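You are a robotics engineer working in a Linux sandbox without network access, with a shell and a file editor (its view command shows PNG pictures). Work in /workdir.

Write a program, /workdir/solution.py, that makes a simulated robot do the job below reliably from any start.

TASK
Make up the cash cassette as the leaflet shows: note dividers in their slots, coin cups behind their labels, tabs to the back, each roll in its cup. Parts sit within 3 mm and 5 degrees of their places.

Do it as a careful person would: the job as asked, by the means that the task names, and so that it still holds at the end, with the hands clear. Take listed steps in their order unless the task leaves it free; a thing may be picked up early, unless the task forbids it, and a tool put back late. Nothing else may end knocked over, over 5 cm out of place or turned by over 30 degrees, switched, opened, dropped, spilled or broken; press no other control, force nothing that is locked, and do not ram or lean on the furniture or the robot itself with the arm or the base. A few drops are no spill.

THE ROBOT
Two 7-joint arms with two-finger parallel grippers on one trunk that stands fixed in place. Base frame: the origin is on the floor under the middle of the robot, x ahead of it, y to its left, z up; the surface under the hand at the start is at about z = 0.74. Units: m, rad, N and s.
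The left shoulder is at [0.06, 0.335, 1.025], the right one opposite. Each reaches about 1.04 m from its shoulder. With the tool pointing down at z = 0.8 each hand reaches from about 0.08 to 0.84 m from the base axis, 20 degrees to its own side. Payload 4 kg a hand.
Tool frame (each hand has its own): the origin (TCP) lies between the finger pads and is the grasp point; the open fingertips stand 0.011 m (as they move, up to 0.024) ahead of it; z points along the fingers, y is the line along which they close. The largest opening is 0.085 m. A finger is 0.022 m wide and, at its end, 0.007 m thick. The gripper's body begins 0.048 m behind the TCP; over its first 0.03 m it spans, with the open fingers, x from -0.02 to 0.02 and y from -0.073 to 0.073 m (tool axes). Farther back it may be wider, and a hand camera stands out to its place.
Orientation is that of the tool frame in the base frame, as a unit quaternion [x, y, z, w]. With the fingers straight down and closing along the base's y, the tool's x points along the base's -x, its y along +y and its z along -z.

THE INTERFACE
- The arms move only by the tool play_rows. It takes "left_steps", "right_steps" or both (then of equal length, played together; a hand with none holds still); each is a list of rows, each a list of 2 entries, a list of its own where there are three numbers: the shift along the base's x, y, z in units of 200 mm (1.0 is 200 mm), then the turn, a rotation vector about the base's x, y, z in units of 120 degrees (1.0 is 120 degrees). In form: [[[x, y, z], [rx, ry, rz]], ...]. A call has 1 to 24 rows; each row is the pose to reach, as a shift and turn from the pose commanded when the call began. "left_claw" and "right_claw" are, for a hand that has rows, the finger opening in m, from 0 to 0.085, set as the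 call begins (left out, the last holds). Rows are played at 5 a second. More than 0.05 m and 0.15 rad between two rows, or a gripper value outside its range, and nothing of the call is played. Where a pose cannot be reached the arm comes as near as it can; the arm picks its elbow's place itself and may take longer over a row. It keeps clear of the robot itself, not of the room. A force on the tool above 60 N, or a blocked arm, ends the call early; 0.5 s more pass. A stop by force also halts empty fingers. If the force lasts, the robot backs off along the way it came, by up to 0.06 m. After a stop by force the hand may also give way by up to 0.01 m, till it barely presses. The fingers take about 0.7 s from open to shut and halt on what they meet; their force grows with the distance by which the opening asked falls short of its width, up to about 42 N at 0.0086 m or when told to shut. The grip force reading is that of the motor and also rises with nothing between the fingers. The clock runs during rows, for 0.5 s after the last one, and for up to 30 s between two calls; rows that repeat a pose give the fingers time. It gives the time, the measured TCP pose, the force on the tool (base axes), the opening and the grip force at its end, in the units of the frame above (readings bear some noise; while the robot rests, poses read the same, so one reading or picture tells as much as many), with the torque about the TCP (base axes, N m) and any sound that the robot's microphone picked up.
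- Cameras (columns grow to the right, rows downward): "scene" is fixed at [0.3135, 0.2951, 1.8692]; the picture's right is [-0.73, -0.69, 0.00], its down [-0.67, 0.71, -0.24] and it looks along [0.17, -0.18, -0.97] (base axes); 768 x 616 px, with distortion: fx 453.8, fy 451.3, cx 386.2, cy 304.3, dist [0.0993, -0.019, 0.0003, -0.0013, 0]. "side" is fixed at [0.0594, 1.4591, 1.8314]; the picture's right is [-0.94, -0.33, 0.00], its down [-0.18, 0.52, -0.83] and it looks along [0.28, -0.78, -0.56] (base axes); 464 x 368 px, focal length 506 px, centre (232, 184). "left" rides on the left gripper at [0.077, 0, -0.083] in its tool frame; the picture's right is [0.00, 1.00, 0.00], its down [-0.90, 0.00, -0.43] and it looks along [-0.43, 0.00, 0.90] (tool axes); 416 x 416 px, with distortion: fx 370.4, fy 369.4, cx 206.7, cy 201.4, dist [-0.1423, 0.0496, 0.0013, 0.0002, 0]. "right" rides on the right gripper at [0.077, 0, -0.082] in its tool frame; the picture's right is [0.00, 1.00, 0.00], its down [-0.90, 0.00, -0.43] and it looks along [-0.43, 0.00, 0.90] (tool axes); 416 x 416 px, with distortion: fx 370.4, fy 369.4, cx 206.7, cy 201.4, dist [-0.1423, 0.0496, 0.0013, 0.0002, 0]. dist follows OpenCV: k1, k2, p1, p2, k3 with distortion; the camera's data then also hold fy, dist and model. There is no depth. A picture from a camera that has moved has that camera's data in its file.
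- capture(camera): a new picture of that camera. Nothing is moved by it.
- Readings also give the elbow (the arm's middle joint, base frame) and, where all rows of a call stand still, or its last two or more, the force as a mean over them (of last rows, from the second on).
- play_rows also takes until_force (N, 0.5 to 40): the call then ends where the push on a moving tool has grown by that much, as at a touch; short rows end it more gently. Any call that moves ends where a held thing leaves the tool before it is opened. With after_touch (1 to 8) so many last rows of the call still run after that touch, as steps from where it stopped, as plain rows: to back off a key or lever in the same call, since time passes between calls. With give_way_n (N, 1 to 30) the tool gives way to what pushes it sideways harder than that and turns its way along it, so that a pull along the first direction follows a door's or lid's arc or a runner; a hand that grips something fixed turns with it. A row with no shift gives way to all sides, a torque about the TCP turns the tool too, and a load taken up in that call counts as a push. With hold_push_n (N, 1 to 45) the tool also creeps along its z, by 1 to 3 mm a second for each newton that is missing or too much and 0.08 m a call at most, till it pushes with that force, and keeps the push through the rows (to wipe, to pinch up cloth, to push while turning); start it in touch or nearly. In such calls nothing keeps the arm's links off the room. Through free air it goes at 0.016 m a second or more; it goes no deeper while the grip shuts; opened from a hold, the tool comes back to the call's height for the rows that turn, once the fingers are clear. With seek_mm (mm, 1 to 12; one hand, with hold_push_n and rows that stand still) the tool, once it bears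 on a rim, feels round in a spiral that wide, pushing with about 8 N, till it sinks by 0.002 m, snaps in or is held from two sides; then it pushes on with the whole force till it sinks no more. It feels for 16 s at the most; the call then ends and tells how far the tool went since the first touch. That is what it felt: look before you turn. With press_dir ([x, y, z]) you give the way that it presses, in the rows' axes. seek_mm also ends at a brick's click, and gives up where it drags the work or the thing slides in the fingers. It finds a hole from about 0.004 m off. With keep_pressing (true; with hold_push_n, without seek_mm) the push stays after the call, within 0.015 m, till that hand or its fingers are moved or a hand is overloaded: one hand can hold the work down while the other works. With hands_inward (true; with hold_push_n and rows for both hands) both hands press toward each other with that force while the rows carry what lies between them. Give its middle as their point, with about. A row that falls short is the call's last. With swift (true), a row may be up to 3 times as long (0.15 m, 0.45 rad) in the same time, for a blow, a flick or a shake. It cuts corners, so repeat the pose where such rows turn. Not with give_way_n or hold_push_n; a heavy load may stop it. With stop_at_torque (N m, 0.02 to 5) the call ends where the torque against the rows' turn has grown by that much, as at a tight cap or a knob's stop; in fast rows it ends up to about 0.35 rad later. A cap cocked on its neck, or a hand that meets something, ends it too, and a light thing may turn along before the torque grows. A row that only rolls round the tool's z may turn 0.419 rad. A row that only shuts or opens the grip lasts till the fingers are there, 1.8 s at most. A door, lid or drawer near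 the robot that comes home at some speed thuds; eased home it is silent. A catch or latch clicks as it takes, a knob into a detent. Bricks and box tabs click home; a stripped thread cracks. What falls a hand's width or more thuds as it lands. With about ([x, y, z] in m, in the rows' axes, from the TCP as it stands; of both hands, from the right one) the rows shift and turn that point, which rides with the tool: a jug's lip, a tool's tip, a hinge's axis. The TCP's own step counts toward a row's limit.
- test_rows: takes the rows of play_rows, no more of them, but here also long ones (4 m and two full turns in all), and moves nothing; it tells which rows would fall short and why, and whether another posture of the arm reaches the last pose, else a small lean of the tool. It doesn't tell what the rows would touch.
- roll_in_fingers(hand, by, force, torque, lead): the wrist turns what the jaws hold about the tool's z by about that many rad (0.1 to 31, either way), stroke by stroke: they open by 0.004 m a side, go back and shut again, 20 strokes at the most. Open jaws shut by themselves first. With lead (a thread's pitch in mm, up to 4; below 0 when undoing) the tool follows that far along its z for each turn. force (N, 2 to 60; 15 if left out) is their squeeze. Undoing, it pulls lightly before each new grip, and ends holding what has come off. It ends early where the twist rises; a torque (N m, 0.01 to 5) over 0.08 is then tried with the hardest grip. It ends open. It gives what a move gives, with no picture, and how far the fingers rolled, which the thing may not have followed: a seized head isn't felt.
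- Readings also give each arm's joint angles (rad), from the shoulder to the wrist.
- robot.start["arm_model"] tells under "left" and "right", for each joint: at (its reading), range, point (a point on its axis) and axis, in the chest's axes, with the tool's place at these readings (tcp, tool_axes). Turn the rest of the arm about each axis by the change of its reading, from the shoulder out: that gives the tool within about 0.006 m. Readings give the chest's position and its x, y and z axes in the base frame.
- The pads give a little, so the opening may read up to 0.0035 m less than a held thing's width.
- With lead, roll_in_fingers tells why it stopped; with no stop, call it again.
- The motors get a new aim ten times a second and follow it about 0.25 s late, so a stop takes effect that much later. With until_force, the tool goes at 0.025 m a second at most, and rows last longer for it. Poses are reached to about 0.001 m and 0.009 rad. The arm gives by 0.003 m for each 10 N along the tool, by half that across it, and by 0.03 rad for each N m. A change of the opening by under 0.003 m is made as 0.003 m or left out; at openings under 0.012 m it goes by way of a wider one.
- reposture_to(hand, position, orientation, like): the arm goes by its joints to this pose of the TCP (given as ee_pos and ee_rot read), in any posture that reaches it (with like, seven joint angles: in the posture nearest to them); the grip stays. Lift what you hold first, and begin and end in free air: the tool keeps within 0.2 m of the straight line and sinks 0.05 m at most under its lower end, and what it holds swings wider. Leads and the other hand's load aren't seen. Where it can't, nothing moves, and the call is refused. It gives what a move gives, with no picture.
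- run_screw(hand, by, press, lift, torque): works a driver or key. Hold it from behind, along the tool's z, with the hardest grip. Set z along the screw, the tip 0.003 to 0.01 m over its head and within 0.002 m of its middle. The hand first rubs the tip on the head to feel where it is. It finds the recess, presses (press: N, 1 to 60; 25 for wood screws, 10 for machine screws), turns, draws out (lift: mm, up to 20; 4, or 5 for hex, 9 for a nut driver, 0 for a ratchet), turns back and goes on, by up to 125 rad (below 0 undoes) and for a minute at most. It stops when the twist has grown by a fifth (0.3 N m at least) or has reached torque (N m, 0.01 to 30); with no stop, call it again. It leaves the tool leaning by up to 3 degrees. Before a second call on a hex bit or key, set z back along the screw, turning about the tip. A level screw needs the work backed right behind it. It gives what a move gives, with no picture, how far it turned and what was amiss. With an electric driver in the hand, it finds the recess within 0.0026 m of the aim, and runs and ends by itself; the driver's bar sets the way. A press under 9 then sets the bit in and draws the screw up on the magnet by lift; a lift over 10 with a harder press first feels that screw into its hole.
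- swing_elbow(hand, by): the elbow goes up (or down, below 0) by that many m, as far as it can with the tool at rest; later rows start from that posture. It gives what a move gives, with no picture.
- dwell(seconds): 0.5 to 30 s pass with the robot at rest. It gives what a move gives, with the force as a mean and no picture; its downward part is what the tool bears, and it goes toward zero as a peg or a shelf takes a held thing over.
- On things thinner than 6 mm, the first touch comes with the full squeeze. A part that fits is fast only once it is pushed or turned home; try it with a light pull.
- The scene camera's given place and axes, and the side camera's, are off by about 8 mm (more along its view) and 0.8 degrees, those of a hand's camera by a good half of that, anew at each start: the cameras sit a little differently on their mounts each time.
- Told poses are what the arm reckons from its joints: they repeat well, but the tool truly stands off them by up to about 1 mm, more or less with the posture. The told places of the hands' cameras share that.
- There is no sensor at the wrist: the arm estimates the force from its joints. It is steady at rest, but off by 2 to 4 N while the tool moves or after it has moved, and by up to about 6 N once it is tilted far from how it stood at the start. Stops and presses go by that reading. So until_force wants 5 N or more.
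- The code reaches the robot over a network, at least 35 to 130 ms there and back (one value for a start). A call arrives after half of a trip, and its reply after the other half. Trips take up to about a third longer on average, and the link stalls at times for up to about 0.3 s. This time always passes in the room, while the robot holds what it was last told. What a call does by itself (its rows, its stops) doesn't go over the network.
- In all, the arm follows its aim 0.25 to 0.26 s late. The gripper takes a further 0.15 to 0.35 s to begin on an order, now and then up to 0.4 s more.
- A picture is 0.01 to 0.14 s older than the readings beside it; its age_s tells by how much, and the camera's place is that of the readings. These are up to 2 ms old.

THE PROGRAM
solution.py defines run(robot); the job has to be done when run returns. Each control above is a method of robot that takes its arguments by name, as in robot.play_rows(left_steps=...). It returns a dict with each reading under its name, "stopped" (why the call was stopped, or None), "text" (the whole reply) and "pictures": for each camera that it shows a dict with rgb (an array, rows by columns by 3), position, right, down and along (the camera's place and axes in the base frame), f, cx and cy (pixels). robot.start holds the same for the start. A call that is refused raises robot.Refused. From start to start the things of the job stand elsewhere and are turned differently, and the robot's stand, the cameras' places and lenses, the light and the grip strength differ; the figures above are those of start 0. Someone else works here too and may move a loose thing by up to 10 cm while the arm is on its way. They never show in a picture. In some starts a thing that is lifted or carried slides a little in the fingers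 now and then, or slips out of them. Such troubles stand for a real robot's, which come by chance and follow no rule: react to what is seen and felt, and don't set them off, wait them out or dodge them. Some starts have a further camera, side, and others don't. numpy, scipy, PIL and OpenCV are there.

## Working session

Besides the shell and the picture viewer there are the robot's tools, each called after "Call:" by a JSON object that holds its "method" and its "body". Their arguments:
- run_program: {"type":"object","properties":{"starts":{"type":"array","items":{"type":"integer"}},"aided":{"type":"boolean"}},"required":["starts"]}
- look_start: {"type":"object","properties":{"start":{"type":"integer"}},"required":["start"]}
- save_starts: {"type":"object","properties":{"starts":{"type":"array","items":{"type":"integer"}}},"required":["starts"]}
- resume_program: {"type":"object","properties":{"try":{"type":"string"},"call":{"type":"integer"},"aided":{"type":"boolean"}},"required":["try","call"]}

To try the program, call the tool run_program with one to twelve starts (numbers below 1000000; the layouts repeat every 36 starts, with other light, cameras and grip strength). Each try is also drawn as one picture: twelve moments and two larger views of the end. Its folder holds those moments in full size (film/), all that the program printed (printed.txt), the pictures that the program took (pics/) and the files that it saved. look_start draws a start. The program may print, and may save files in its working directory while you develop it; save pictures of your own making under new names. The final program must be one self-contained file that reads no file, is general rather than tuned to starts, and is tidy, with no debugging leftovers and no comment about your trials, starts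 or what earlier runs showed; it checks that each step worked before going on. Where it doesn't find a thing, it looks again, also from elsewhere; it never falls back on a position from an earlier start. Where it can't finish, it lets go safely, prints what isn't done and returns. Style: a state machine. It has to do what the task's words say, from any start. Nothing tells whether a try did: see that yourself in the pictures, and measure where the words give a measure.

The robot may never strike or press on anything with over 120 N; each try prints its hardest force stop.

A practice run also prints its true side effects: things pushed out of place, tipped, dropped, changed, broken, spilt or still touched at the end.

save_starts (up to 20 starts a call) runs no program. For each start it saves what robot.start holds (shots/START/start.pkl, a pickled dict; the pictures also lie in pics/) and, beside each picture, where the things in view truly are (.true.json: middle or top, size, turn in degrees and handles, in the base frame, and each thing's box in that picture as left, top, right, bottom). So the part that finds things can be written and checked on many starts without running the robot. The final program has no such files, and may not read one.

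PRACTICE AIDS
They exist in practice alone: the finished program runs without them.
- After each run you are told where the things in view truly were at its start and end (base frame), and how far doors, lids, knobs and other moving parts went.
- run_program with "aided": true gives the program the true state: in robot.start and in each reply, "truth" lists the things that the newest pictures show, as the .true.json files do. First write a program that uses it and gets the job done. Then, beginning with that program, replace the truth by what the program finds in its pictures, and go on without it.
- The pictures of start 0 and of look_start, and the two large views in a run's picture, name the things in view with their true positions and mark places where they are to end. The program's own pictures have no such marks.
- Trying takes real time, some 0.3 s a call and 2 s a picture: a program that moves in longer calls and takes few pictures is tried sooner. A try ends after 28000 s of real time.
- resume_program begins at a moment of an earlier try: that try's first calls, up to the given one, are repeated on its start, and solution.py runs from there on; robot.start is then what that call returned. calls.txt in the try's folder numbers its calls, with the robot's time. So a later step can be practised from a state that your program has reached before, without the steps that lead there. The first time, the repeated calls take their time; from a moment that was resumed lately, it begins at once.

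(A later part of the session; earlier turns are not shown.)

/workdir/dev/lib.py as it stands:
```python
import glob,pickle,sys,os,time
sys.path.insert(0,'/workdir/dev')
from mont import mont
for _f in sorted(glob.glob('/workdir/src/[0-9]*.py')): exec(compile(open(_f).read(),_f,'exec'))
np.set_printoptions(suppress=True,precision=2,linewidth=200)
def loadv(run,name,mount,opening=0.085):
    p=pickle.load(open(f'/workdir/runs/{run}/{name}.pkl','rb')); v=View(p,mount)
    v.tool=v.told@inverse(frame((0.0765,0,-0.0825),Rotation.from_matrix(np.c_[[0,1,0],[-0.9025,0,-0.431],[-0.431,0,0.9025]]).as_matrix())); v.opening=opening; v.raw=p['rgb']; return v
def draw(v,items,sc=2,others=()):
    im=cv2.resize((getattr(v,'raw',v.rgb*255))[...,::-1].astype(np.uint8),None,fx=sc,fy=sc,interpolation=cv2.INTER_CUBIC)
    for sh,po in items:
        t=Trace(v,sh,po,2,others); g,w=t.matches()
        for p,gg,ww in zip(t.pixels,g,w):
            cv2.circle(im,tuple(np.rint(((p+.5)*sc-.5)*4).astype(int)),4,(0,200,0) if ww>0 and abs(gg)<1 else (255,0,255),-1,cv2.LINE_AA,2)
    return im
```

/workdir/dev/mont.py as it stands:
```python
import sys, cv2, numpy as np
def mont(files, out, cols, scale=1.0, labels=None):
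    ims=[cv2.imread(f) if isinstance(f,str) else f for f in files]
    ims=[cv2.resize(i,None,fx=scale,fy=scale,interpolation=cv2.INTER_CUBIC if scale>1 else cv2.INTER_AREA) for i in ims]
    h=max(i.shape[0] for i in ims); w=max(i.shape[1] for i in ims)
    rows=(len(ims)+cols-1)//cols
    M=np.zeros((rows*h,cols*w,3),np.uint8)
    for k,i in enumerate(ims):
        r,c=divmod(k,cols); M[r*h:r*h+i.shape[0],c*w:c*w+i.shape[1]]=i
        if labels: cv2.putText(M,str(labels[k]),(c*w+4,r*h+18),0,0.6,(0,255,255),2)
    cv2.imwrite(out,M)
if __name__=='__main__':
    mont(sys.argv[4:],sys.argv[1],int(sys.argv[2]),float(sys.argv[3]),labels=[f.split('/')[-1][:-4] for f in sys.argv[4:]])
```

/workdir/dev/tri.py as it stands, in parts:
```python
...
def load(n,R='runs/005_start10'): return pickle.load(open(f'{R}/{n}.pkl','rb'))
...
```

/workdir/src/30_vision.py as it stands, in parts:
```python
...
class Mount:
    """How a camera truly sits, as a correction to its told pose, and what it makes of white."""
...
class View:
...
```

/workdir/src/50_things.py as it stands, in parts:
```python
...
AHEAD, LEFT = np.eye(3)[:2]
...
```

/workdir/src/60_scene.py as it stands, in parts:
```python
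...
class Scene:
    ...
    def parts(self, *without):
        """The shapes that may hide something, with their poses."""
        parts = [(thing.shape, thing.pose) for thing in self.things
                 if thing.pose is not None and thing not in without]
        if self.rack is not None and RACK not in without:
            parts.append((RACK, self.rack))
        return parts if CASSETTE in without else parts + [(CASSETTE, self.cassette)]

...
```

```bash
cd /workdir/dev && cat > rv.py <<'EOF'
from lib import *
class Run:
    def __init__(s,name):
        s.dir=glob.glob(f'/workdir/runs/{name}')[0]; s.d=pickle.load(open(s.dir+'/data.pkl','rb')); s.m={}
        for h,(e,w) in s.d['mounts'].items(): m=Mount(); m.error,m.white=e,w; s.m[h]=m
        s.cas=s.d['cassette']
    def view(s,n,told=None,tool=None):
        e=s.d['views'][n]; p=dict(e['pic']); p['rgb']=cv2.imread(s.dir+'/v%03d.jpg'%n)[...,::-1]
        v=View(p,s.m[e['arm']],e['tool'],e['opening']); v.raw=p['rgb']; v.n=n; v.truth=e['truth']
        if told is not None: v.told,v.tool=told,tool
        return v
    def scene(s,f):
        sc=Scene(s.cas,range(8)); sc.rack=f['rack']
        for t in sc.things: t.pose=f['poses'][t.name]; t.missing=t.pose is None
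        return sc
    def fit(s,n):
        f=[f for f in s.d['fits'] if n in [v[0] for v in f['views']]]
        if not f: return None
        f=f[-1]; sc=s.scene(f); t=[t for t in sc.things if t.name==f['name']][0]
        return f,sc,t,[s.view(*v) for v in f['views']]
if __name__=='__main__':
    R=Run(sys.argv[1]); cols,scale=int(sys.argv[2]),float(sys.argv[3]); ims=[]
    for a in sys.argv[4:]:
        n=int(a.rstrip('r')); x=None if a.endswith('r') else R.fit(n)
        if x: f,sc,t,V=x; ims.append(draw([v for v in V if v.n==n][0],[(t.shape,f['pose'])],scale,sc.parts(t)))
        else: ims.append(draw(R.view(n),[],scale))
    mont(ims,'/workdir/view/a.png',cols,1,labels=sys.argv[4:])
EOF
python3 rv.py 007_start1 3 1.5 48 49 49r 32 33 33r
```

```text
(no output)
```

View /workdir/view/a.png

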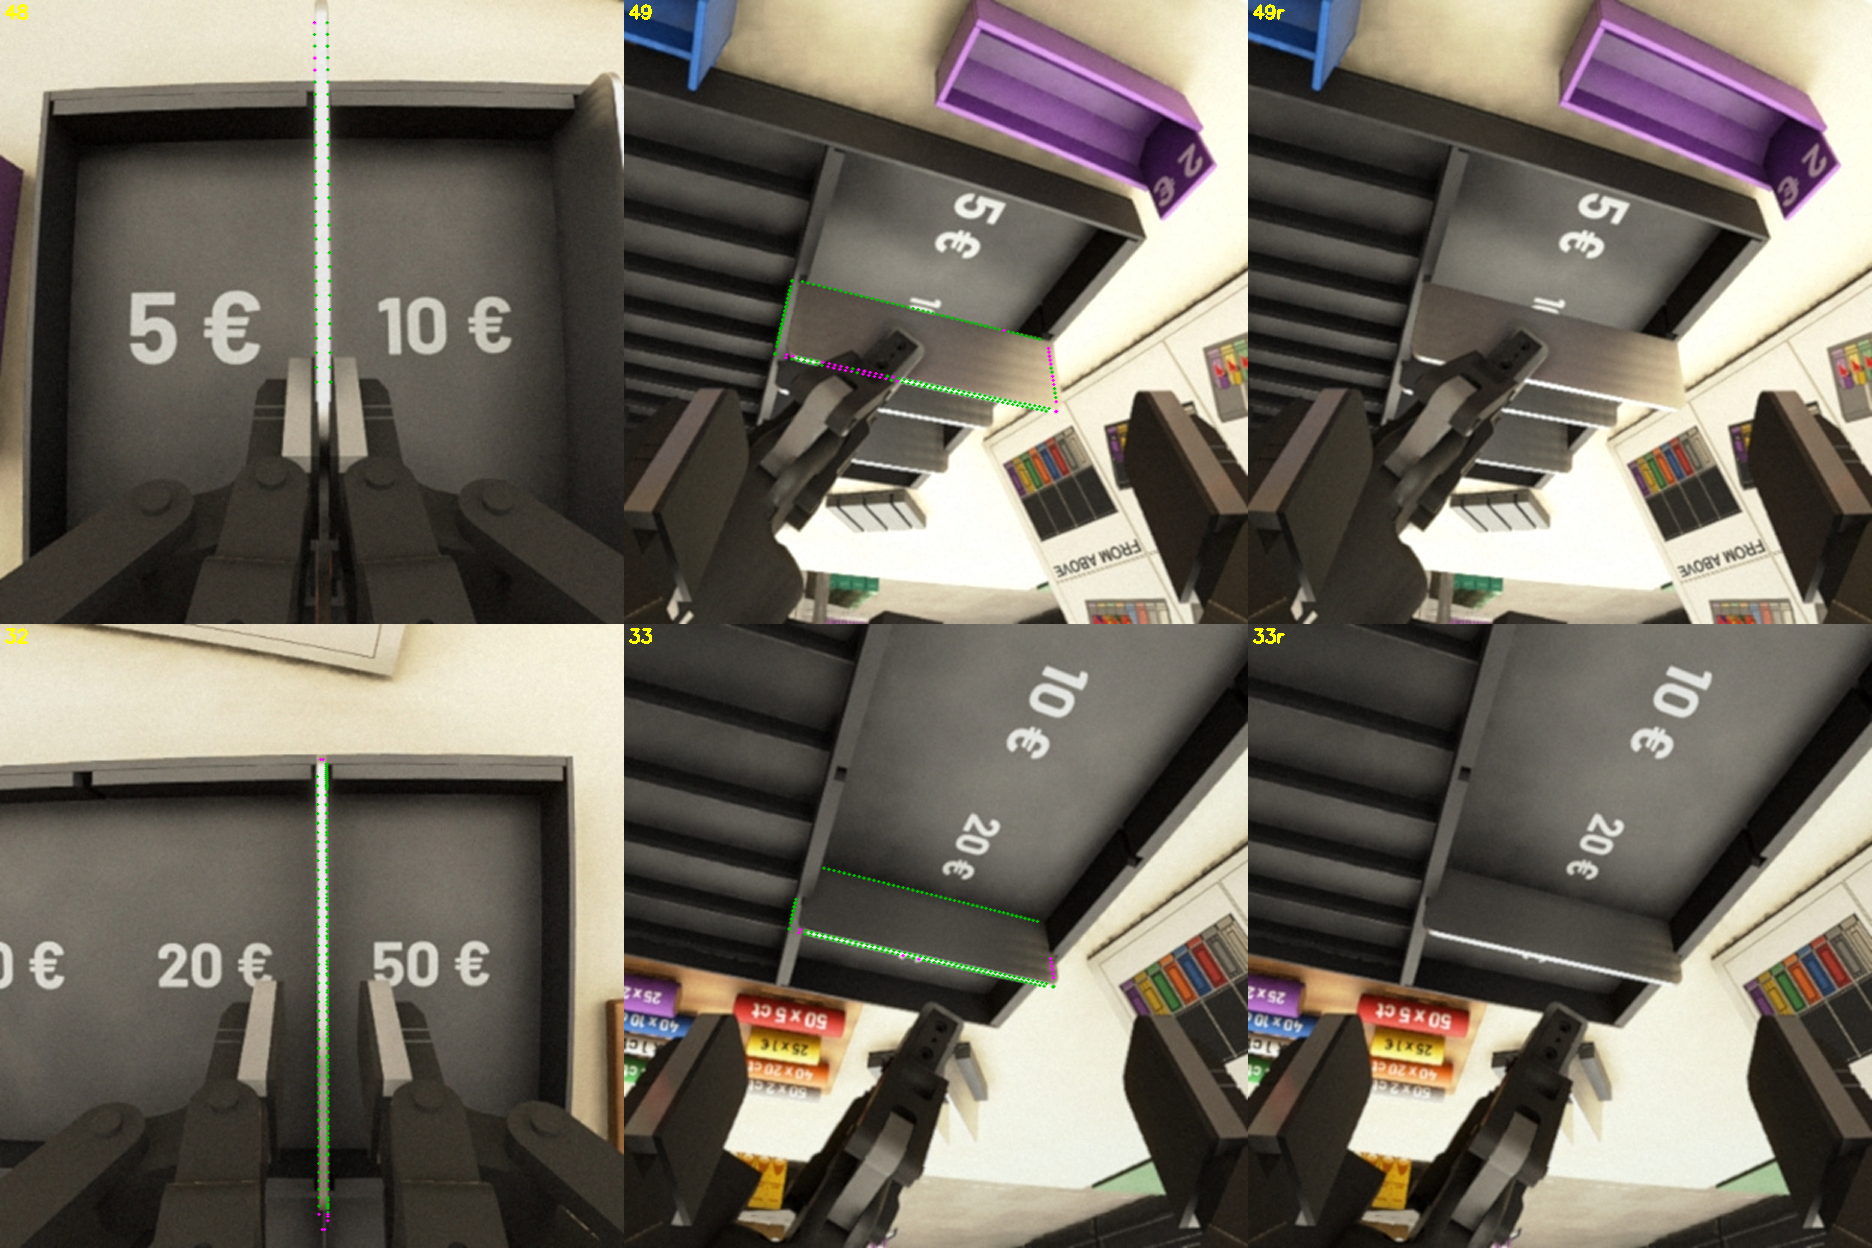

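```bash
cd /workdir && cat runs/007_start10/log.txt | cut -c1-170 | sed 's/  */ /g; s/stopped in row//; s/the force on the tool changed.*/force/' | grep -v -E 'find>PLAN|grasp>CARRY|align>LOWER|fingers|^ [0-9a-z ]* (cup|roll|divider) err' | awk '/MIDDLE NOTE DIVIDER try 1/{exit} {print}' | head -50; cd dev; python3 rv.py 007_start10 4 1.1 3 9 10 11 12 13 14 15
```

```text
 reposture left
 reposture right
 cal left [578.6 48.8 -0.2] [-3.5 2.1 1. -0.4 -0.6 0.3] [103. 100. 100.] [0 1 2 3 4 5 6 7]
 update v9 missing ['2 ct cup']
 update v10 missing ['2 ct cup']
 cal right [578.2 49.8 0.1] [-0. -1. 4.8 -0.2 -0.1 0.3] [99. 96. 95.] [0 1 2 3 4 5 6 7]
 rack v18 False [ 740.4 -274.3 -96.4] ['err[-1.4 0.2 -0. ] yaw1 tilt0']
 set_up>CHOOSE #37 cpu16.9 
RIGHT NOTE DIVIDER try 1 #37 t84
 rack v19 False [ 741. -274. -96.4] ['err[-0.8 0.6 -0. ] yaw1 tilt0']
 plan>GRASP #39 cpu0.1 right tip[ 0. 0. -4.2] pitch0 spin84>-0 cost0.0
 carry>ALIGN #45 cpu0.0 F[-0.4 -0.5 -1.6] w2.7
 anchor v21 [ 0.2 1.3 0.3 -0. -0. 0.2]
 anchor v22 [-1.2 -0.6 0.5 0.1 0. -0. ]
 fit v[21, 22] q0.67 s1.00 tint0.92 d [-0.6 0.7 0.1 0.8 -0.5 -0.6] err[-1.1 -0.7 1.3] yaw-0 tilt0
 anchor v23 [-0. -0.7 0.4 0. -0. 0.2]
 anchor v24 [-1. -0.5 0.4 0.1 -0. -0. ]
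 fit v[23, 24] q0.83 s1.00 tint1.00 d [ 0.2 -0.4 0.8 0.6 0. 0.2] err[-1.8 -0. 1.7] yaw0 tilt1
 #54 STOP  7 (right hand): force
 feel stop: off [-0.1 1.1 27.1] F [0.8 1.8 0. ] w 2.7
 lower>ALIGN #55 cpu0.0 F[-1.3 1. -0.4] w2.7
 anchor v25 [-0.4 1.5 0.6 -0. -0. 0.2]
 anchor v26 [-1.1 -0.6 0.4 0.1 -0. -0. ]
 fit v[25, 26] q0.61 s1.00 tint0.67 d [-0.3 0.2 -0.2 -0.1 2.9 -0.3] err[-0.8 0.1 1. ] yaw-1 tilt3
 anchor v27 [ 0. 1.4 0.1 -0. -0. 0.2]
 anchor v28 [-0.9 -0.3 0.2 0.1 -0. 0. ]
 fit v[27, 28] q0.74 s1.00 tint1.00 d [-0.5 0.5 -0.5 -0.2 -0.7 -0.9] err[-0.6 -1.1 0.9] yaw-1 tilt2
 anchor v29 [-0.1 0.9 0.3 -0.2 -0. 0.2]
 anchor v30 [-0.5 -0.1 0. 0.2 -0.1 -0. ]
 fit v[29, 30] q0.84 s1.00 tint1.00 d [ 0.3 0.6 -0.7 -0.2 0.6 0.9] err[-0.6 -1.1 1. ] yaw-1 tilt1
 anchor v31 [ 0.1 1.3 0.3 -0. -0. 0.2]
 anchor v32 [-0.8 -0.3 0.3 0.1 -0. -0. ]
 fit v[31, 32] q0.82 s1.00 tint1.00 d [ 0. 0.5 0.6 -0.1 0. 0.1] err[-0.9 -1.8 0.1] yaw-0 tilt1
 #72 STOP  15 (right hand): force
 feel stop: off [-0.2 -0. 3.2] F [ 0.4 -2.9 1.5] w 2.7
 lower>ALIGN #73 cpu0.0 F[-0.5 1.4 -0.1] w2.7
 anchor v33 [ 0.1 -0.1 0.7 0.1 -0. 0.3]
 anchor v34 [-0.6 -0.2 0.2 0.1 -0.1 -0. ]
 fit v[33, 34] q0.65 s1.00 tint1.00 d [ 0.3 -0.6 -0.2 0.2 -0.1 -0.1] err[-0.6 -1.1 0.8] yaw-0 tilt1
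 #78 STOP  8 (right hand): force
 feel stop: off [ 0.8 0.5 23. ] F [-2.3 0.6 -0.7] w 2.7
 lower>ALIGN #79 cpu0.0 F[ 0. -0.1 -0.7] w2.7
 anchor v35 [ 0. 1.4 0.5 -0. -0. 0.2]
 anchor v36 [-0.5 -0.1 0.2 0.1 -0.1 -0. ]
 fit v[35, 36] q0.81 s1.00 tint1.00 d [-0.1 0.7 0.3 -0.2 4.6 0. ] err[-0.3 -2.4 0.5] yaw0 tilt5
 anchor v37 [ 0.1 1.3 0.5 -0. 0. 0.2]
 anchor v38 [-0.9 -0.3 0.2 0.1 0. 0. ]
 fit v[37, 38] q0.79 s1.00 tint1.00 d [-0. -0.4 0.2 0. 0.1 0.2] err[-0.6 -1.9 -0.3] yaw-0 tilt1
 #88 STOP  6 (right hand): force
 feel stop: off [ 0.8 0.3 28.7] F [-1. -0.1 0.8] w 2.7
```

View /workdir/view/a.png

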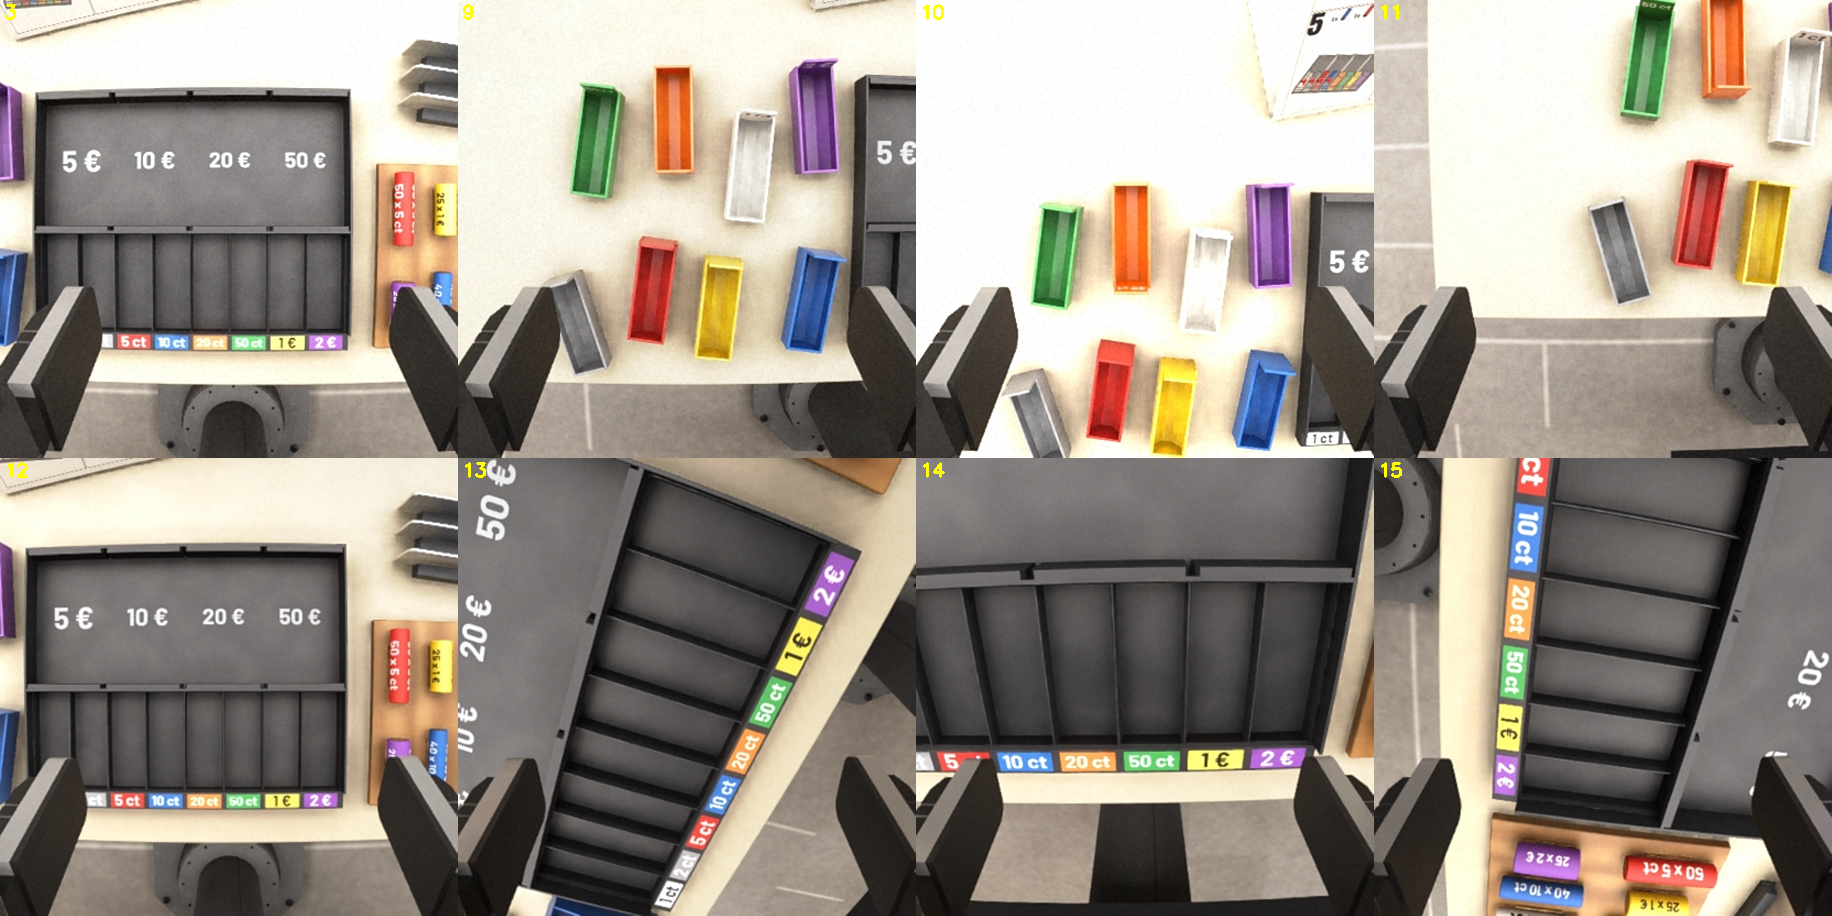

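```bash
cd /workdir && cat > dev/lg <<'EOF'
#!/bin/bash
# usage: lg run from to
cat /workdir/runs/$1/log.txt | sed 's/  */ /g; s/\[ /[/g; s/ \]/]/g; s/stopped in row//; s/the force on the tool changed.*/force/; s/the held thing left.*/LEFT THE TOOL/; s/ cpu0\.[0-9]//' | cut -c1-${W:-150} | grep -v -E "find>PLAN|grasp>CARRY|align>LOWER|fingers [1-9]|^ [0-9a-z ]* (cup|roll|divider) err|${X:-anchor}" | awk -v a="$2" -v b="$3" '$0~a{p=1} p&&b!=""&&$0~b{exit} p{print}'
EOF
chmod +x dev/lg; X='anchor|fingers|carry>ALIGN' dev/lg 007_start10 '1 CT CUP try 1' '2 EURO ROLL try 3'
```

```text
1 CT CUP try 1 #257 t363
 fit v[109] q0.73 s0.96 tint0.96 d [-0.5 1. 0. 0. 0. 0.1] err[0.3 -0.9 0.] yaw0 tilt0
 plan>GRASP #260 left tip[0. -18.7 19.3] pitch0 spin-6>-0 cost0.0
 fit v[111] q0.70 s0.59 tint0.73 d [-0. -0.4 -3.2 0.2 -0.2 -0.7] err[0.6 -1.5 -2.7] yaw-0 tilt0
 fit v[112] q0.82 s0.58 tint0.66 d [0.3 -0.7 2. 0.2 0.3 -0.1] err[0.6 -2.2 -0.7] yaw-0 tilt0
 fit v[113] q0.76 s0.59 tint0.71 d [-0.1 -0. 0.1 -0.1 -0.2 0.1] err[0.6 -2.1 -0.5] yaw-1 tilt1
 lower>RELEASE #273 F[-2.7 -0.3 2.1] w2.7
 fit v[114] q0.82 s0.78 tint0.88 d [-0.3 0.5 2.9 0.3 0.1 0.] err[0.6 -1.6 -0.1] yaw-0 tilt0
 check>CHOOSE #276 off 3.0 mm 0.3 deg
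2 CT CUP try 1 #276 t401
 fit v[115] q0.92 s0.95 tint0.97 d [0.2 -0.3 0. 0. 0. -0.1] err[0.3 -0.7 -0.] yaw-0 tilt0
 plan>GRASP #278 left tip[0. -18.7 19.3] pitch0 spin16>-0 cost0.0
 fit v[117] q0.66 s0.53 tint0.96 d [4.9 0.6 -7.4 3.2 0.4 179.9] err[6.1 0.1 -7.7] yaw180 tilt0
 fit v[118] q0.76 s0.62 tint0.78 d [6.2 -0.6 -1.1 4.8 0.2 179.1] err[2.1 -4.3 -8.5] yaw-1 tilt2
 #292 STOP  18 (left hand): force
 feel stop: off [7.5 29.7 1.4] F [1.7 -1.6 -0.6] w 3.1
 fit v[119] q0.69 s0.61 tint0.76 d [0.2 0. 0.4 0.7 -0.3 -0.3] err[2.9 -4.1 -8.] yaw-1 tilt3
 #294 STOP  7 (left hand): force
 feel stop: off [10.3 25.1 3.2] F [2.6 -1.8 0.1] w 3.1
 fit v[120] q0.73 s0.61 tint0.90 d [-0.3 0. -0.4 0.6 0.2 0.1] err[3.1 -3. -8.5] yaw-1 tilt3
 #296 STOP  7 (left hand): force
 feel stop: off [13.3 21.1 5.1] F [3. -2.4 -0.1] w 3.1
 #297 STOP  10 (left hand): force
 feel stop: off [16.9 17.5 39.7] F [2.9 -2. 0.8] w 3.1
 lower>ALIGN #298 F[3.3 -2.3 0.2] w3.1
 fit v[121] q0.73 s0.61 tint0.89 d [0.1 0. 0.2 0.1 -0. 0.1] err[3.9 -2.5 -8.4] yaw-0 tilt4
 #300 STOP  7 (left hand): force
 feel stop: off [16.9 17.2 7.8] F [3.2 -1.8 0.5] w 3.1
 fit v[122] q0.68 s0.61 tint0.78 d [0. 0.1 0.2 0.4 0.1 -0.] err[4.1 -2.9 -8.3] yaw-1 tilt5
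 #302 STOP  7 (left hand): force
 feel stop: off [20.9 15.1 10.8] F [3.6 0.4 -0.5] w 3.1
 fit v[123] q0.69 s0.61 tint0.89 d [0.3 0.4 -0.2 0.2 0.1 -0.] err[3.4 -2.3 -8.1] yaw-1 tilt6
 #304 STOP  6 (left hand): force
 feel stop: off [24.2 12.9 13.9] F [3.7 -0.1 1.1] w 3.1
 fit v[124] q0.77 s0.61 tint0.80 d [0.7 0.3 0.4 0.2 0.1 -0.2] err[3.9 -2.8 -8.] yaw-1 tilt7
 #306 STOP  6 (left hand): force
 feel stop: off [27.5 10.4 16.2] F [2.5 -1.2 -0.2] w 3.1
 #307 STOP  8 (left hand): force
 feel stop: off [29.6 8.7 51.3] F [2.9 0.3 0.5] w 3.1
 lower>ALIGN #308 F[3.8 -1.2 0.2] w3.1
 fit v[125] q0.76 s0.61 tint0.77 d [-1.1 -0.3 -1.5 0.3 -0.4 0.2] err[4.2 -1.6 -8.6] yaw-1 tilt7
 #310 STOP  6 (left hand): force
 feel stop: off [29.5 8.6 18.3] F [2.3 -1.4 0.8] w 3.1
 fit v[126] q0.73 s0.61 tint0.75 d [-0.7 -0.2 1.1 0. 0.2 0.2] err[4.2 -0.3 -7.6] yaw-1 tilt8
 #312 STOP  7 (left hand): force
 feel stop: off [32.6 8.5 23.2] F [1. 0.6 -1.1] w 3.1
 fit v[127] q0.74 s0.61 tint0.68 d [0.1 -0.5 0.1 -0.3 0.1 0.2] err[4. -0.4 -7.6] yaw-1 tilt8
 #314 STOP  6 (left hand): force
 feel stop: off [34.1 7.4 26.4] F [2.8 0.6 -0.1] w 3.1
 fit v[128] q0.79 s0.61 tint0.64 d [-0.2 -0.1 0.5 0. -0. -0.1] err[3.8 -0.2 -7.8] yaw-0 tilt8
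 #316 STOP  6 (left hand): force
 feel stop: off [36.4 7.9 30.8] F [3.2 -0.3 1.5] w 3.1
 #317 STOP  8 (left hand): force
 feel stop: off [39.5 8. 65.1] F [3.1 1. 1.2] w 3.1
 lower>ALIGN #318 F[4.3 0.4 1.4] w3.1
 fit v[129] q0.80 s0.61 tint0.64 d [0.6 0.4 -1.4 -0.4 -0.2 -0.2] err[4.5 -0. -8.4] yaw-1 tilt9
 #320 STOP  6 (left hand): force
 feel stop: off [39.8 8. 34.2] F [4. -1. -0.2] w 3.1
 fit v[130] q0.78 s0.61 tint0.67 d [-0.1 0.1 -0.1 0.2 -0.1 -0.1] err[4.5 0.8 -8.8] yaw-1 tilt9
 #322 STOP  5 (left hand): force
 feel stop: off [41.4 8.7 38.3] F [3.1 0. 0.6] w 3.1
 fit v[131] q0.80 s0.61 tint0.64 d [-1.2 -0.3 0.5 0.2 -0. 0.1] err[3. 1.3 -9.1] yaw-1 tilt9
 #324 STOP  6 (left hand): force
 feel stop: off [42. 9.8 42.3] F [3.5 0.2 1.2] w 3.1
 fit v[132] q0.80 s0.61 tint0.59 d [1.2 0.2 -0.5 -0.3 0.3 -0.1] err[3.7 0.4 -9.3] yaw-1 tilt9
 #326 STOP  5 (left hand): force
 feel stop: off [43.6 9.2 46.3] F [1.9 0.5 1.1] w 3.1
 #327 STOP  6 (left hand): force
 feel stop: off [45.6 9.3 80.5] F [0.5 0.7 1.1] w 3.1
 lower>RELEASE #327 F[0.5 0.7 1.1] w3.1
 fit v[133] q0.40 s0.73 tint0.68 d [-0.3 -0.2 2.6 -0.1 4.1 -0.2] err[-12.7 26.9 -20.4] yaw-134 tilt10
 check>CHOOSE #330 off 2.6 mm 4.1 deg
5 CT CUP try 1 #330 t492
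 fit v[134] q1.00 s0.96 tint1.00 d [0.2 0.6 0. 0. 0. 0.1] err[0.6 -1.4 0.] yaw-1 tilt0
 plan>GRASP #332 left tip[0. -18.7 19.3] pitch0 spin-9>-0 cost0.0
 fit v[136] q0.80 s0.61 tint1.00 d [-1.5 0.5 -7.8 -0.2 -0.8 -0.8] err[-0.7 -0.1 -7.4] yaw-1 tilt0
 #340 STOP  7 (left hand): force
 feel stop: off [0.5 -1. 18.3] F [0.9 -1. -0.7] w 2.7
 fit v[137] q0.81 s0.59 tint1.00 d [-0.3 0.3 0.1 0.4 1.2 -0.2] err[-1. -0. -7.5] yaw-1 tilt2
 #342 STOP  9 (left hand): force
 feel stop: off [0.2 0.6 9.4] F [2. 0.6 -1.4] w 2.7
 fit v[138] q0.79 s0.59 tint1.00 d [0.1 0. 0.2 0.3 -0.3 0.1] err[-1.2 0.4 -8.3] yaw-1 tilt1
 fit v[139] q0.79 s0.60 tint1.00 d [-0.3 0.5 0.1 0.4 0. -0.1] err[-1.4 0.3 -7.6] yaw-1 tilt2
 #347 STOP  8 (left hand): force
 feel stop: off [-0.3 -5.8 26.] F [0.7 0.2 4.1] w 2.7
 lower>ALIGN #348 F[0.3 -0.1 -0.6] w2.7
 fit v[140] q0.82 s0.61 tint1.00 d [0.8 -0.2 -1.4 -0.2 -1. 0.1] err[-0.8 0.2 -7.5] yaw-1 tilt1
 fit v[141] q0.79 s0.61 tint1.00 d [-0.5 -0.1 0.1 -0.1 0.3 0.1] err[-1.3 0.8 -7.2] yaw-1 tilt1
 #353 STOP  7 (left hand): force
 feel stop: off [0. -0.2 25.] F [1.1 1.3 1.] w 2.7
 lower>ALIGN #354 F[1.2 -0.4 -1.5] w2.7
 fit v[142] q0.78 s0.61 tint1.00 d [-0.1 0.1 -0.1 -0.1 -0. 0.] err[-1.2 0.2 -8.] yaw-1 tilt1
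 #357 STOP  7 (left hand): force
 feel stop: off [-0.2 -0.3 24.9] F [1.3 0.8 0.4] w 2.7
 lower>ALIGN #358 F[1.2 -0.4 -0.3] w2.7
 fit v[143] q0.78 s0.61 tint1.00 d [0.7 -0.3 -0.2 0. -0.4 -0.1] err[-1.7 0.2 -8.4] yaw-1 tilt1
 #361 STOP  7 (left hand): force
 feel stop: off [0. -0.5 24.7] F [1.1 -0.2 2.] w 2.7
 lower>RELEASE #361 F[1.1 -0.2 2.] w2.7
 fit v[144] q0.42 s0.68 tint1.00 d [0.3 3.2 6. -0.2 -3.2 -0.2] err[-2.7 4.3 -27.] yaw-1 tilt0
 check>CHOOSE #364 off 6.9 mm 3.2 deg
10 CT CUP try 1 #364 t543
 fit v[145] q1.00 s0.86 tint1.00 d [1.3 -0.3 0. 0. 0. -0.2] err[0.2 -1.1 0.] yaw-0 tilt0
 plan>GRASP #366 left tip[0. -18.7 19.3] pitch0 spin-9>-0 cost0.0
 fit v[147] q0.74 s0.62 tint1.00 d [-0.7 0.6 -8.7 -0.3 -0.9 -0.9] err[-2. 0.8 -7.6] yaw-1 tilt0
 fit v[148] q0.74 s0.62 tint1.00 d [-0.3 -0.1 -0.1 -0.1 -0.2 -0.1] err[-1.9 0.3 -7.9] yaw-1 tilt1
 #377 STOP  12 (left hand): force
 feel stop: off [-1.7 0.1 8.1] F [-2. 0.8 1.1] w 2.7
 lower>ALIGN #378 F[1.2 -0.6 -0.6] w2.7
 fit v[149] q0.80 s0.61 tint1.00 d [0.1 0.2 -0.1 0.2 0.1 0.1] err[-1.5 -0. -7.8] yaw-1 tilt1
 fit v[150] q0.79 s0.61 tint1.00 d [0.3 0. 0.3 0.1 -0.1 -0.] err[-1.9 0.4 -8.] yaw-1 tilt1
 lower>RELEASE #383 F[-2.2 3.1 3.] w2.7
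 fit v[151] q0.90 s0.79 tint1.00 d [-0.5 0.1 0.8 0.6 -0.7 0.1] err[-0.5 -2.2 -2.2] yaw-1 tilt0
 check>CHOOSE #386 off 0.9 mm 0.9 deg
20 CT CUP try 1 #386 t580
 fit v[152] q0.96 s1.00 tint1.00 d [0.1 -0.2 0. 0. 0. 0.1] err[0.5 -1.4 0.] yaw0 tilt0
 plan>GRASP #388 left tip[0. -18.7 19.3] pitch0 spin0>180 cost0.5
 fit v[154] q0.96 s0.48 tint0.98 d [-0.7 -0.9 -1.5 1.2 0.5 -0.5] err[-0.3 -1.3 -1.5] yaw-1 tilt0
 fit v[155] q0.95 s0.46 tint1.00 d [0. -0.1 0.1 0.3 -0.1 -0.1] err[-0.1 -2. -1.] yaw-0 tilt1
 lower>RELEASE #400 F[1.4 0.1 2.5] w2.7
 fit v[156] q0.98 s0.87 tint1.00 d [-0. -0.3 2.5 -0.3 -0.1 0.] err[-0.9 -2.1 -0.5] yaw-0 tilt0
 check>CHOOSE #403 off 2.5 mm 0.3 deg
50 CT CUP try 1 #403 t613
 fit v[157] q1.00 s0.96 tint0.96 d [-0.5 0.1 0. 0. 0. -0.] err[-0.1 -1.4 0.] yaw0 tilt0
 plan>GRASP #406 left tip[0. -18.7 19.3] pitch0 spin-9>-0 cost0.0
 fit v[159] q0.78 s0.60 tint1.00 d [-2.6 0.6 -8. -0.1 -0.4 -0.7] err[-3. 0.1 -7.4] yaw-1 tilt0
 fit v[160] q0.96 s0.59 tint1.00 d [1.6 -0.6 7.5 0.2 0.7 0.2] err[-1.4 0.1 0.2] yaw-0 tilt0
 fit v[161] q0.96 s0.59 tint1.00 d [0. -0. 0.1 -0.1 0. 0.1] err[-1.1 0.2 -0.5] yaw0 tilt0
 lower>RELEASE #420 F[0.1 4. 4.4] w3.1
 fit v[162] q0.98 s0.76 tint1.00 d [-1. -0.1 2. 0.4 0.8 0.1] err[-1.6 -2.2 -1.] yaw-1 tilt0
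 check>CHOOSE #423 off 2.3 mm 0.9 deg
1 EURO CUP try 1 #423 t652
 fit v[163] q0.97 s0.86 tint1.00 d [0.2 0.2 0. 0. 0. -0.] err[0.8 -1.3 0.] yaw-0 tilt0
 plan>GRASP #425 left tip[0. -18.7 19.3] pitch0 spin-6>-0 cost0.0
 fit v[165] q0.93 s0.59 tint1.00 d [-1.3 0.2 0. 0.3 0.1 -0.3] err[-1. -0.4 -0.3] yaw-0 tilt0
 fit v[166] q0.95 s0.59 tint1.00 d [-0.4 0.4 0.3 0. -0. -0.5] err[-2.3 0.8 -0.6] yaw-1 tilt0
 fit v[167] q0.94 s0.59 tint1.00 d [2.2 -0.9 -0.5 0.2 -0.1 0.4] err[0.3 -0.7 -1.1] yaw-0 tilt1
 fit v[168] q0.75 s0.58 tint1.00 d [-1.6 0.3 3.5 0.1 0.4 -0.2] err[-1.2 -0.3 2.7] yaw-1 tilt0
 lower>ALIGN #442 F[1.4 -1.2 -1.1] w2.7
 fit v[169] q0.91 s0.53 tint1.00 d [1.4 0.3 -3.2 0.2 -0.4 0.3] err[-0.3 -0.7 -0.8] yaw-0 tilt1
 fit v[170] q0.96 s0.57 tint1.00 d [-0.7 0.8 1.1 -0.2 0.2 -0.3] err[-0.6 0.9 0.2] yaw-0 tilt1
 fit v[171] q0.95 s0.57 tint1.00 d [-0.1 -0.2 0.1 -0. 0.1 -0.] err[-1.4 0.6 0.7] yaw-0 tilt1
 lower>ALIGN #450 F[0.9 0. -1.9] w2.7
 fit v[172] q0.93 s0.59 tint1.00 d [-0. 0.2 -0.2 0.2 0. 0.1] err[-1.1 0.9 0.5] yaw-0 tilt1
 fit v[173] q0.95 s0.56 tint1.00 d [1.1 -0.8 -1.4 0.2 -0.1 0.2] err[0.2 -0.5 -1.3] yaw-0 tilt1
 fit v[174] q0.96 s0.59 tint1.00 d [-2.3 0.8 0.7 -0.4 0.1 -0.3] err[-1.8 0.8 0.1] yaw-0 tilt1
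 fit v[175] q0.92 s0.56 tint1.00 d [2.1 -1. -1.1 0.1 -0.2 0.2] err[-0.2 -0.6 -1.6] yaw-0 tilt1
 lower>RELEASE #459 F[1.8 0.7 2.1] w3.1
 fit v[176] q0.96 s0.79 tint1.00 d [-1. 0.4 2.9 0.2 0.5 0.5] err[-2. -1.7 -0.1] yaw-1 tilt0
 check>CHOOSE #462 off 3.1 mm 0.7 deg
2 EURO CUP try 1 #462 t711
 fit v[177] q0.99 s0.94 tint0.96 d [0.1 0.4 0. 0. 0. 0.] err[-0.5 -0.9 0.] yaw-0 tilt0
 plan>GRASP #464 left tip[53.7 0. 33.8] pitch0 spin-86>-90 cost1.1
 fit v[179] q0.97 s0.41 tint1.00 d [0.2 2.1 -3.5 1. -0.6 179.9] err[0.8 1.3 -2.6] yaw-180 tilt0
 fit v[180] q0.88 s0.39 tint1.00 d [-0.7 -1.9 0.8 -0.5 -0.3 -0.1] err[-1.9 -3.4 -2.] yaw179 tilt1
 lower>RELEASE #480 F[-0.9 -1.6 1.5] w2.7 TWISTED [0.6 0.9 -0.4 1.2 0.3 1.1 -2.6]
 fit v[181] q0.97 s0.57 tint1.00 d [-3.3 0.1 3.1 0.2 0.1 -0.1] err[-5.5 -1.9 0.1] yaw180 tilt0
 check>CHOOSE #483 off 4.5 mm 0.2 deg
1 CT ROLL try 1 #483 t765
 fit v[182] q0.83 s1.00 tint0.82 d [0.5 -0.3 0. 0. 0. -0.1] err[-2.8 0. 0.1] yaw0 tilt90
 plan>GRASP #486 right tip[-0. 0. -4.] pitch8 spin-1>-0 cost4.9
 grasp>FIND #492 
1 CT ROLL try 2 #492 t784
 fit v[184] q0.96 s1.00 tint0.82 d [-0.2 0.1 0. 0. 0. 0.1] err[-2.8 -0. -2.1] yaw1 tilt90
 plan>GRASP #494 right tip[0. 0. -4.5] pitch0 spin-0>-0 cost5.4
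 fit v[186] q0.81 s0.55 tint0.42 d [2.1 0.3 -6.1 -0. -7.2 0.5] err[-3.6 0.1 -5.9] yaw0 tilt90
 fit v[187] q0.77 s0.57 tint0.41 d [-5.1 0.2 6.3 -0. -6. 0.3] err[1.8 -1.3 -0.6] yaw0 tilt97
 fit v[188] q0.79 s0.63 tint0.37 d [-5.9 0.1 6.6 -0. 6.1 -0.6] err[8. -1.1 6.2] yaw-2 tilt103
 fit v[189] q0.62 s0.68 tint0.34 d [-6. -0.1 1.7 -0. -6.7 0.1] err[14. -1.5 7.4] yaw-0 tilt97
 lower>RELEASE #510 F[-1.7 1.6 -1.7] w16.4
 fit v[190] q0.91 s1.00 tint0.77 d [9. -1.6 -0.4 -0. -1.9 1.4] err[-2.1 -0.3 -4.1] yaw0 tilt90
 check>CHOOSE #513 off 9.1 mm 2.4 deg
2 CT ROLL try 1 #513 t817
 fit v[191] q0.71 s1.00 tint0.99 d [-6.7 -1. 0. 0. 0. 0.4] err[-0.3 1.2 -0.7] yaw1 tilt90
 plan>GRASP #515 right tip[0. 0. -4.6] pitch0 spin-0>-0 cost4.8
 fit v[193] q0.53 s0.59 tint0.51 d [9.3 -0. -13. 0. -8.8 -0.1] err[-11. 0.1 -14.1] yaw-0 tilt90
 fit v[194] q0.73 s0.54 tint0.46 d [-2.5 0.2 12.8 -0. 12.9 -0.2] err[-5.7 0.1 -2.] yaw0 tilt99
 fit v[195] q0.79 s0.55 tint0.56 d [2.4 0.3 -6.9 -0. -7.7 0.5] err[-9.4 -0.4 -8.1] yaw0 tilt86
 fit v[196] q0.88 s0.55 tint0.56 d [-6.2 0.1 9.6 -0. 4.9 -0.3] err[-2.3 -1.1 0.5] yaw1 tilt93
 lower>RELEASE #531 F[0.3 1.6 0.] w18.7
 fit v[197] q0.92 s0.86 tint0.97 d [1. 0.7 -2.9 -0. 3.4 -0.4] err[-2.4 -1.7 -3.3] yaw-1 tilt90
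 check>CHOOSE #534 off 3.1 mm 3.5 deg
5 CT ROLL try 1 #534 t855
 fit v[198] q0.96 s1.00 tint0.95 d [0. -0.6 0. 0. 0. 0.4] err[-1.4 0. -0.4] yaw0 tilt90
 plan>GRASP #536 right tip[0. 0. -4.7] pitch0 spin-1>-0 cost4.8
 fit v[200] q0.89 s0.61 tint1.00 d [-0.7 -0.1 0.5 0. -0.6 0.1] err[-1.9 -0.4 0.5] yaw-0 tilt90
 fit v[201] q0.94 s0.46 tint1.00 d [2.2 0. 0.9 0. 1.4 0.] err[0.2 -0.2 1.] yaw0 tilt89
 fit v[202] q0.80 s0.59 tint1.00 d [-1.9 -0.3 -0.5 0. -1.1 -0.1] err[-0.9 -0.4 0.1] yaw-0 tilt91
 fit v[203] q0.89 s0.46 tint1.00 d [1.9 -0.2 0.6 0. 1.1 0.1] err[0.8 -1. 1.] yaw-0 tilt89
 lower>RELEASE #551 F[-1.8 2. -0.7] w21.5
 fit v[204] q0.84 s0.59 tint0.85 d [-3.6 1.9 -3.3 0. 5.1 0.1] err[-4.1 -1.1 -7.4] yaw1 tilt90
 check>CHOOSE #554 off 5.2 mm 5.1 deg
10 CT ROLL try 1 #554 t886
 fit v[205] q0.97 s1.00 tint1.00 d [7.1 0.1 0. 0. 0. 0.2] err[-1.9 0.2 -0.2] yaw1 tilt90
 plan>GRASP #556 right tip[0. 0. -4.6] pitch0 spin-0>-0 cost3.9
 fit v[207] q0.93 s0.56 tint1.00 d [0.8 -0.1 -0.3 -0. -1. -0.4] err[-1.5 -0.4 0.4] yaw-1 tilt90
 fit v[208] q0.74 s0.54 tint1.00 d [-10.2 -0.1 -9.7 -0. 2.2 -0.] err[-11.3 -0.9 -9.] yaw-0 tilt89
 fit v[209] q0.97 s0.40 tint1.00 d [11.8 0.2 10. 0. -0.5 -0.] err[1.2 -0.8 0.9] yaw-0 tilt91
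 fit v[210] q0.69 s0.54 tint1.00 d [-9.2 0.1 -2.7 0. -6.1 -0.1] err[-8.3 -0.9 -2.] yaw-0 tilt91
 lower>RELEASE #571 F[0. 2.1 0.4] w19.9
 fit v[211] q0.87 s0.85 tint0.86 d [1.8 1.5 0.1 -0. -6.5 0.4] err[-5.8 -1.5 -3.8] yaw-1 tilt90
 check>CHOOSE #574 off 2.4 mm 6.5 deg
20 CT ROLL try 1 #574 t918
 fit v[212] q0.92 s1.00 tint1.00 d [0.3 -0.8 0. 0. 0. 0.1] err[-1.5 0.1 0.] yaw1 tilt90
 plan>GRASP #576 right tip[0. 0. -4.7] pitch0 spin-0>-0 cost4.0
 fit v[214] q0.87 s0.60 tint0.58 d [3.7 -0.2 7.9 -0. -7.4 0.3] err[1.2 -0.3 7.2] yaw-0 tilt90
 fit v[215] q0.91 s0.45 tint0.72 d [-3.5 -0.4 -9.8 -0. 12.2 -0.1] err[-1.3 -0.6 -2.6] yaw-0 tilt83
 fit v[216] q0.69 s0.50 tint0.47 d [7.7 0.6 9. 0. -4.6 -0.5] err[6.7 -0.6 5.9] yaw-1 tilt95
 fit v[217] q0.72 s0.55 tint0.53 d [7.4 -0.1 4.8 0. 2.8 0.1] err[14.3 -0.1 10.7] yaw-1 tilt91
 lower>RELEASE #591 F[5.6 0.8 0.6] w22.2
 fit v[218] q0.80 s0.77 tint0.90 d [-13. 0.3 0.5 -0. -1.6 0.] err[-6.8 -1.6 -3.1] yaw-1 tilt90
 check>CHOOSE #594 off 13.0 mm 1.6 deg
50 CT ROLL try 1 #594 t953
 fit v[219] q0.96 s1.00 tint1.00 d [-0.5 0.5 0. 0. 0. -0.2] 
 plan>GRASP #596 right tip[0. 0. -4.8] pitch0 spin-1>-0 cost3.8
 fit v[221] q0.59 s0.67 tint1.00 d [-6.4 -0.1 -1.8 -0. -4. 0.4] 
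 #604 STOP  8 (right hand): force
 feel stop: off [0.2 -0.6 25.] F [-0.9 1.5 -1.1] w 24.6
 fit v[222] q0.91 s0.65 tint1.00 d [8.7 0.2 2.4 -0. 5.2 -0.9] 
 fit v[223] q0.85 s0.56 tint1.00 d [-1.3 0.2 -0.6 -0. -0.8 -0.1] 
 fit v[224] q0.69 s0.58 tint1.00 d [-2.3 -0.1 -4.6 0. 4.4 0.4] 
 lower>RELEASE #611 F[0. 0.9 -1.1] w24.6
 fit v[225] q0.94 s0.85 tint1.00 d [4.4 -0.7 4.2 0. 1.1 0.1] 
 check>CHOOSE #614 off 6.1 mm 1.1 deg
1 EURO ROLL try 1 #614 t985
 fit v[226] q0.97 s1.00 tint1.00 d [0. -0.7 0. 0. 0. 0.1] 
 plan>GRASP #616 right tip[0. 0. -4.8] pitch0 spin-1>-0 cost3.9
 fit v[228] q0.85 s0.57 tint1.00 d [-1.3 0.2 1.2 0. -1.4 -0.6] 
 fit v[229] q0.53 s0.53 tint1.00 d [-9.9 0.2 0.7 0. 2.8 0.1] 
 fit v[230] q0.66 s0.53 tint1.00 d [0.3 -0.2 -1.1 0. 2.4 -0.1] 
 fit v[231] q0.58 s0.52 tint1.00 d [0.6 -0.2 1.4 -0. 4.4 -0.1] 
 lower>RELEASE #631 F[-0.5 1.3 -2.1] w23.8 TWISTED [0.4 0.7 -0.3 1.7 0.4 0.7 -0.9]
 fit v[232] q0.84 s0.82 tint1.00 d [6.4 0.4 -4.7 -0. -3.5 0.4] 
 check>CHOOSE #634 off 7.9 mm 3.5 deg
2 EURO ROLL try 1 #634 t1016
 fit v[233] q0.97 s1.00 tint1.00 d [-1.1 1.1 0. 0. 0. 0.2] 
 plan>GRASP #636 right tip[0. 0. -4.9] pitch0 spin-1>-0 cost3.8
 fit v[235] q0.93 s0.52 tint1.00 d [1.7 0.1 0.7 -0. 3.3 -0.] 
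 fit v[236] q0.38 s0.50 tint0.90 d [9. -0.1 4.6 0. -12.2 -0.1] 
 align>FIND #647 
2 EURO ROLL try 2 #647 t1037
 fit v[237] q0.59 s1.00 tint0.98 d [-0.2 -4.4 0. -0. 0. 0.5] 
 update v237 missing ['2 euro roll']
 find>FIND #649 
```

```bash
cd /workdir/dev; python3 rv.py 007_start10 4 1.15 111 117 136 179 177 178 186 208 214 236 204 218
```

```text
(no output)
```

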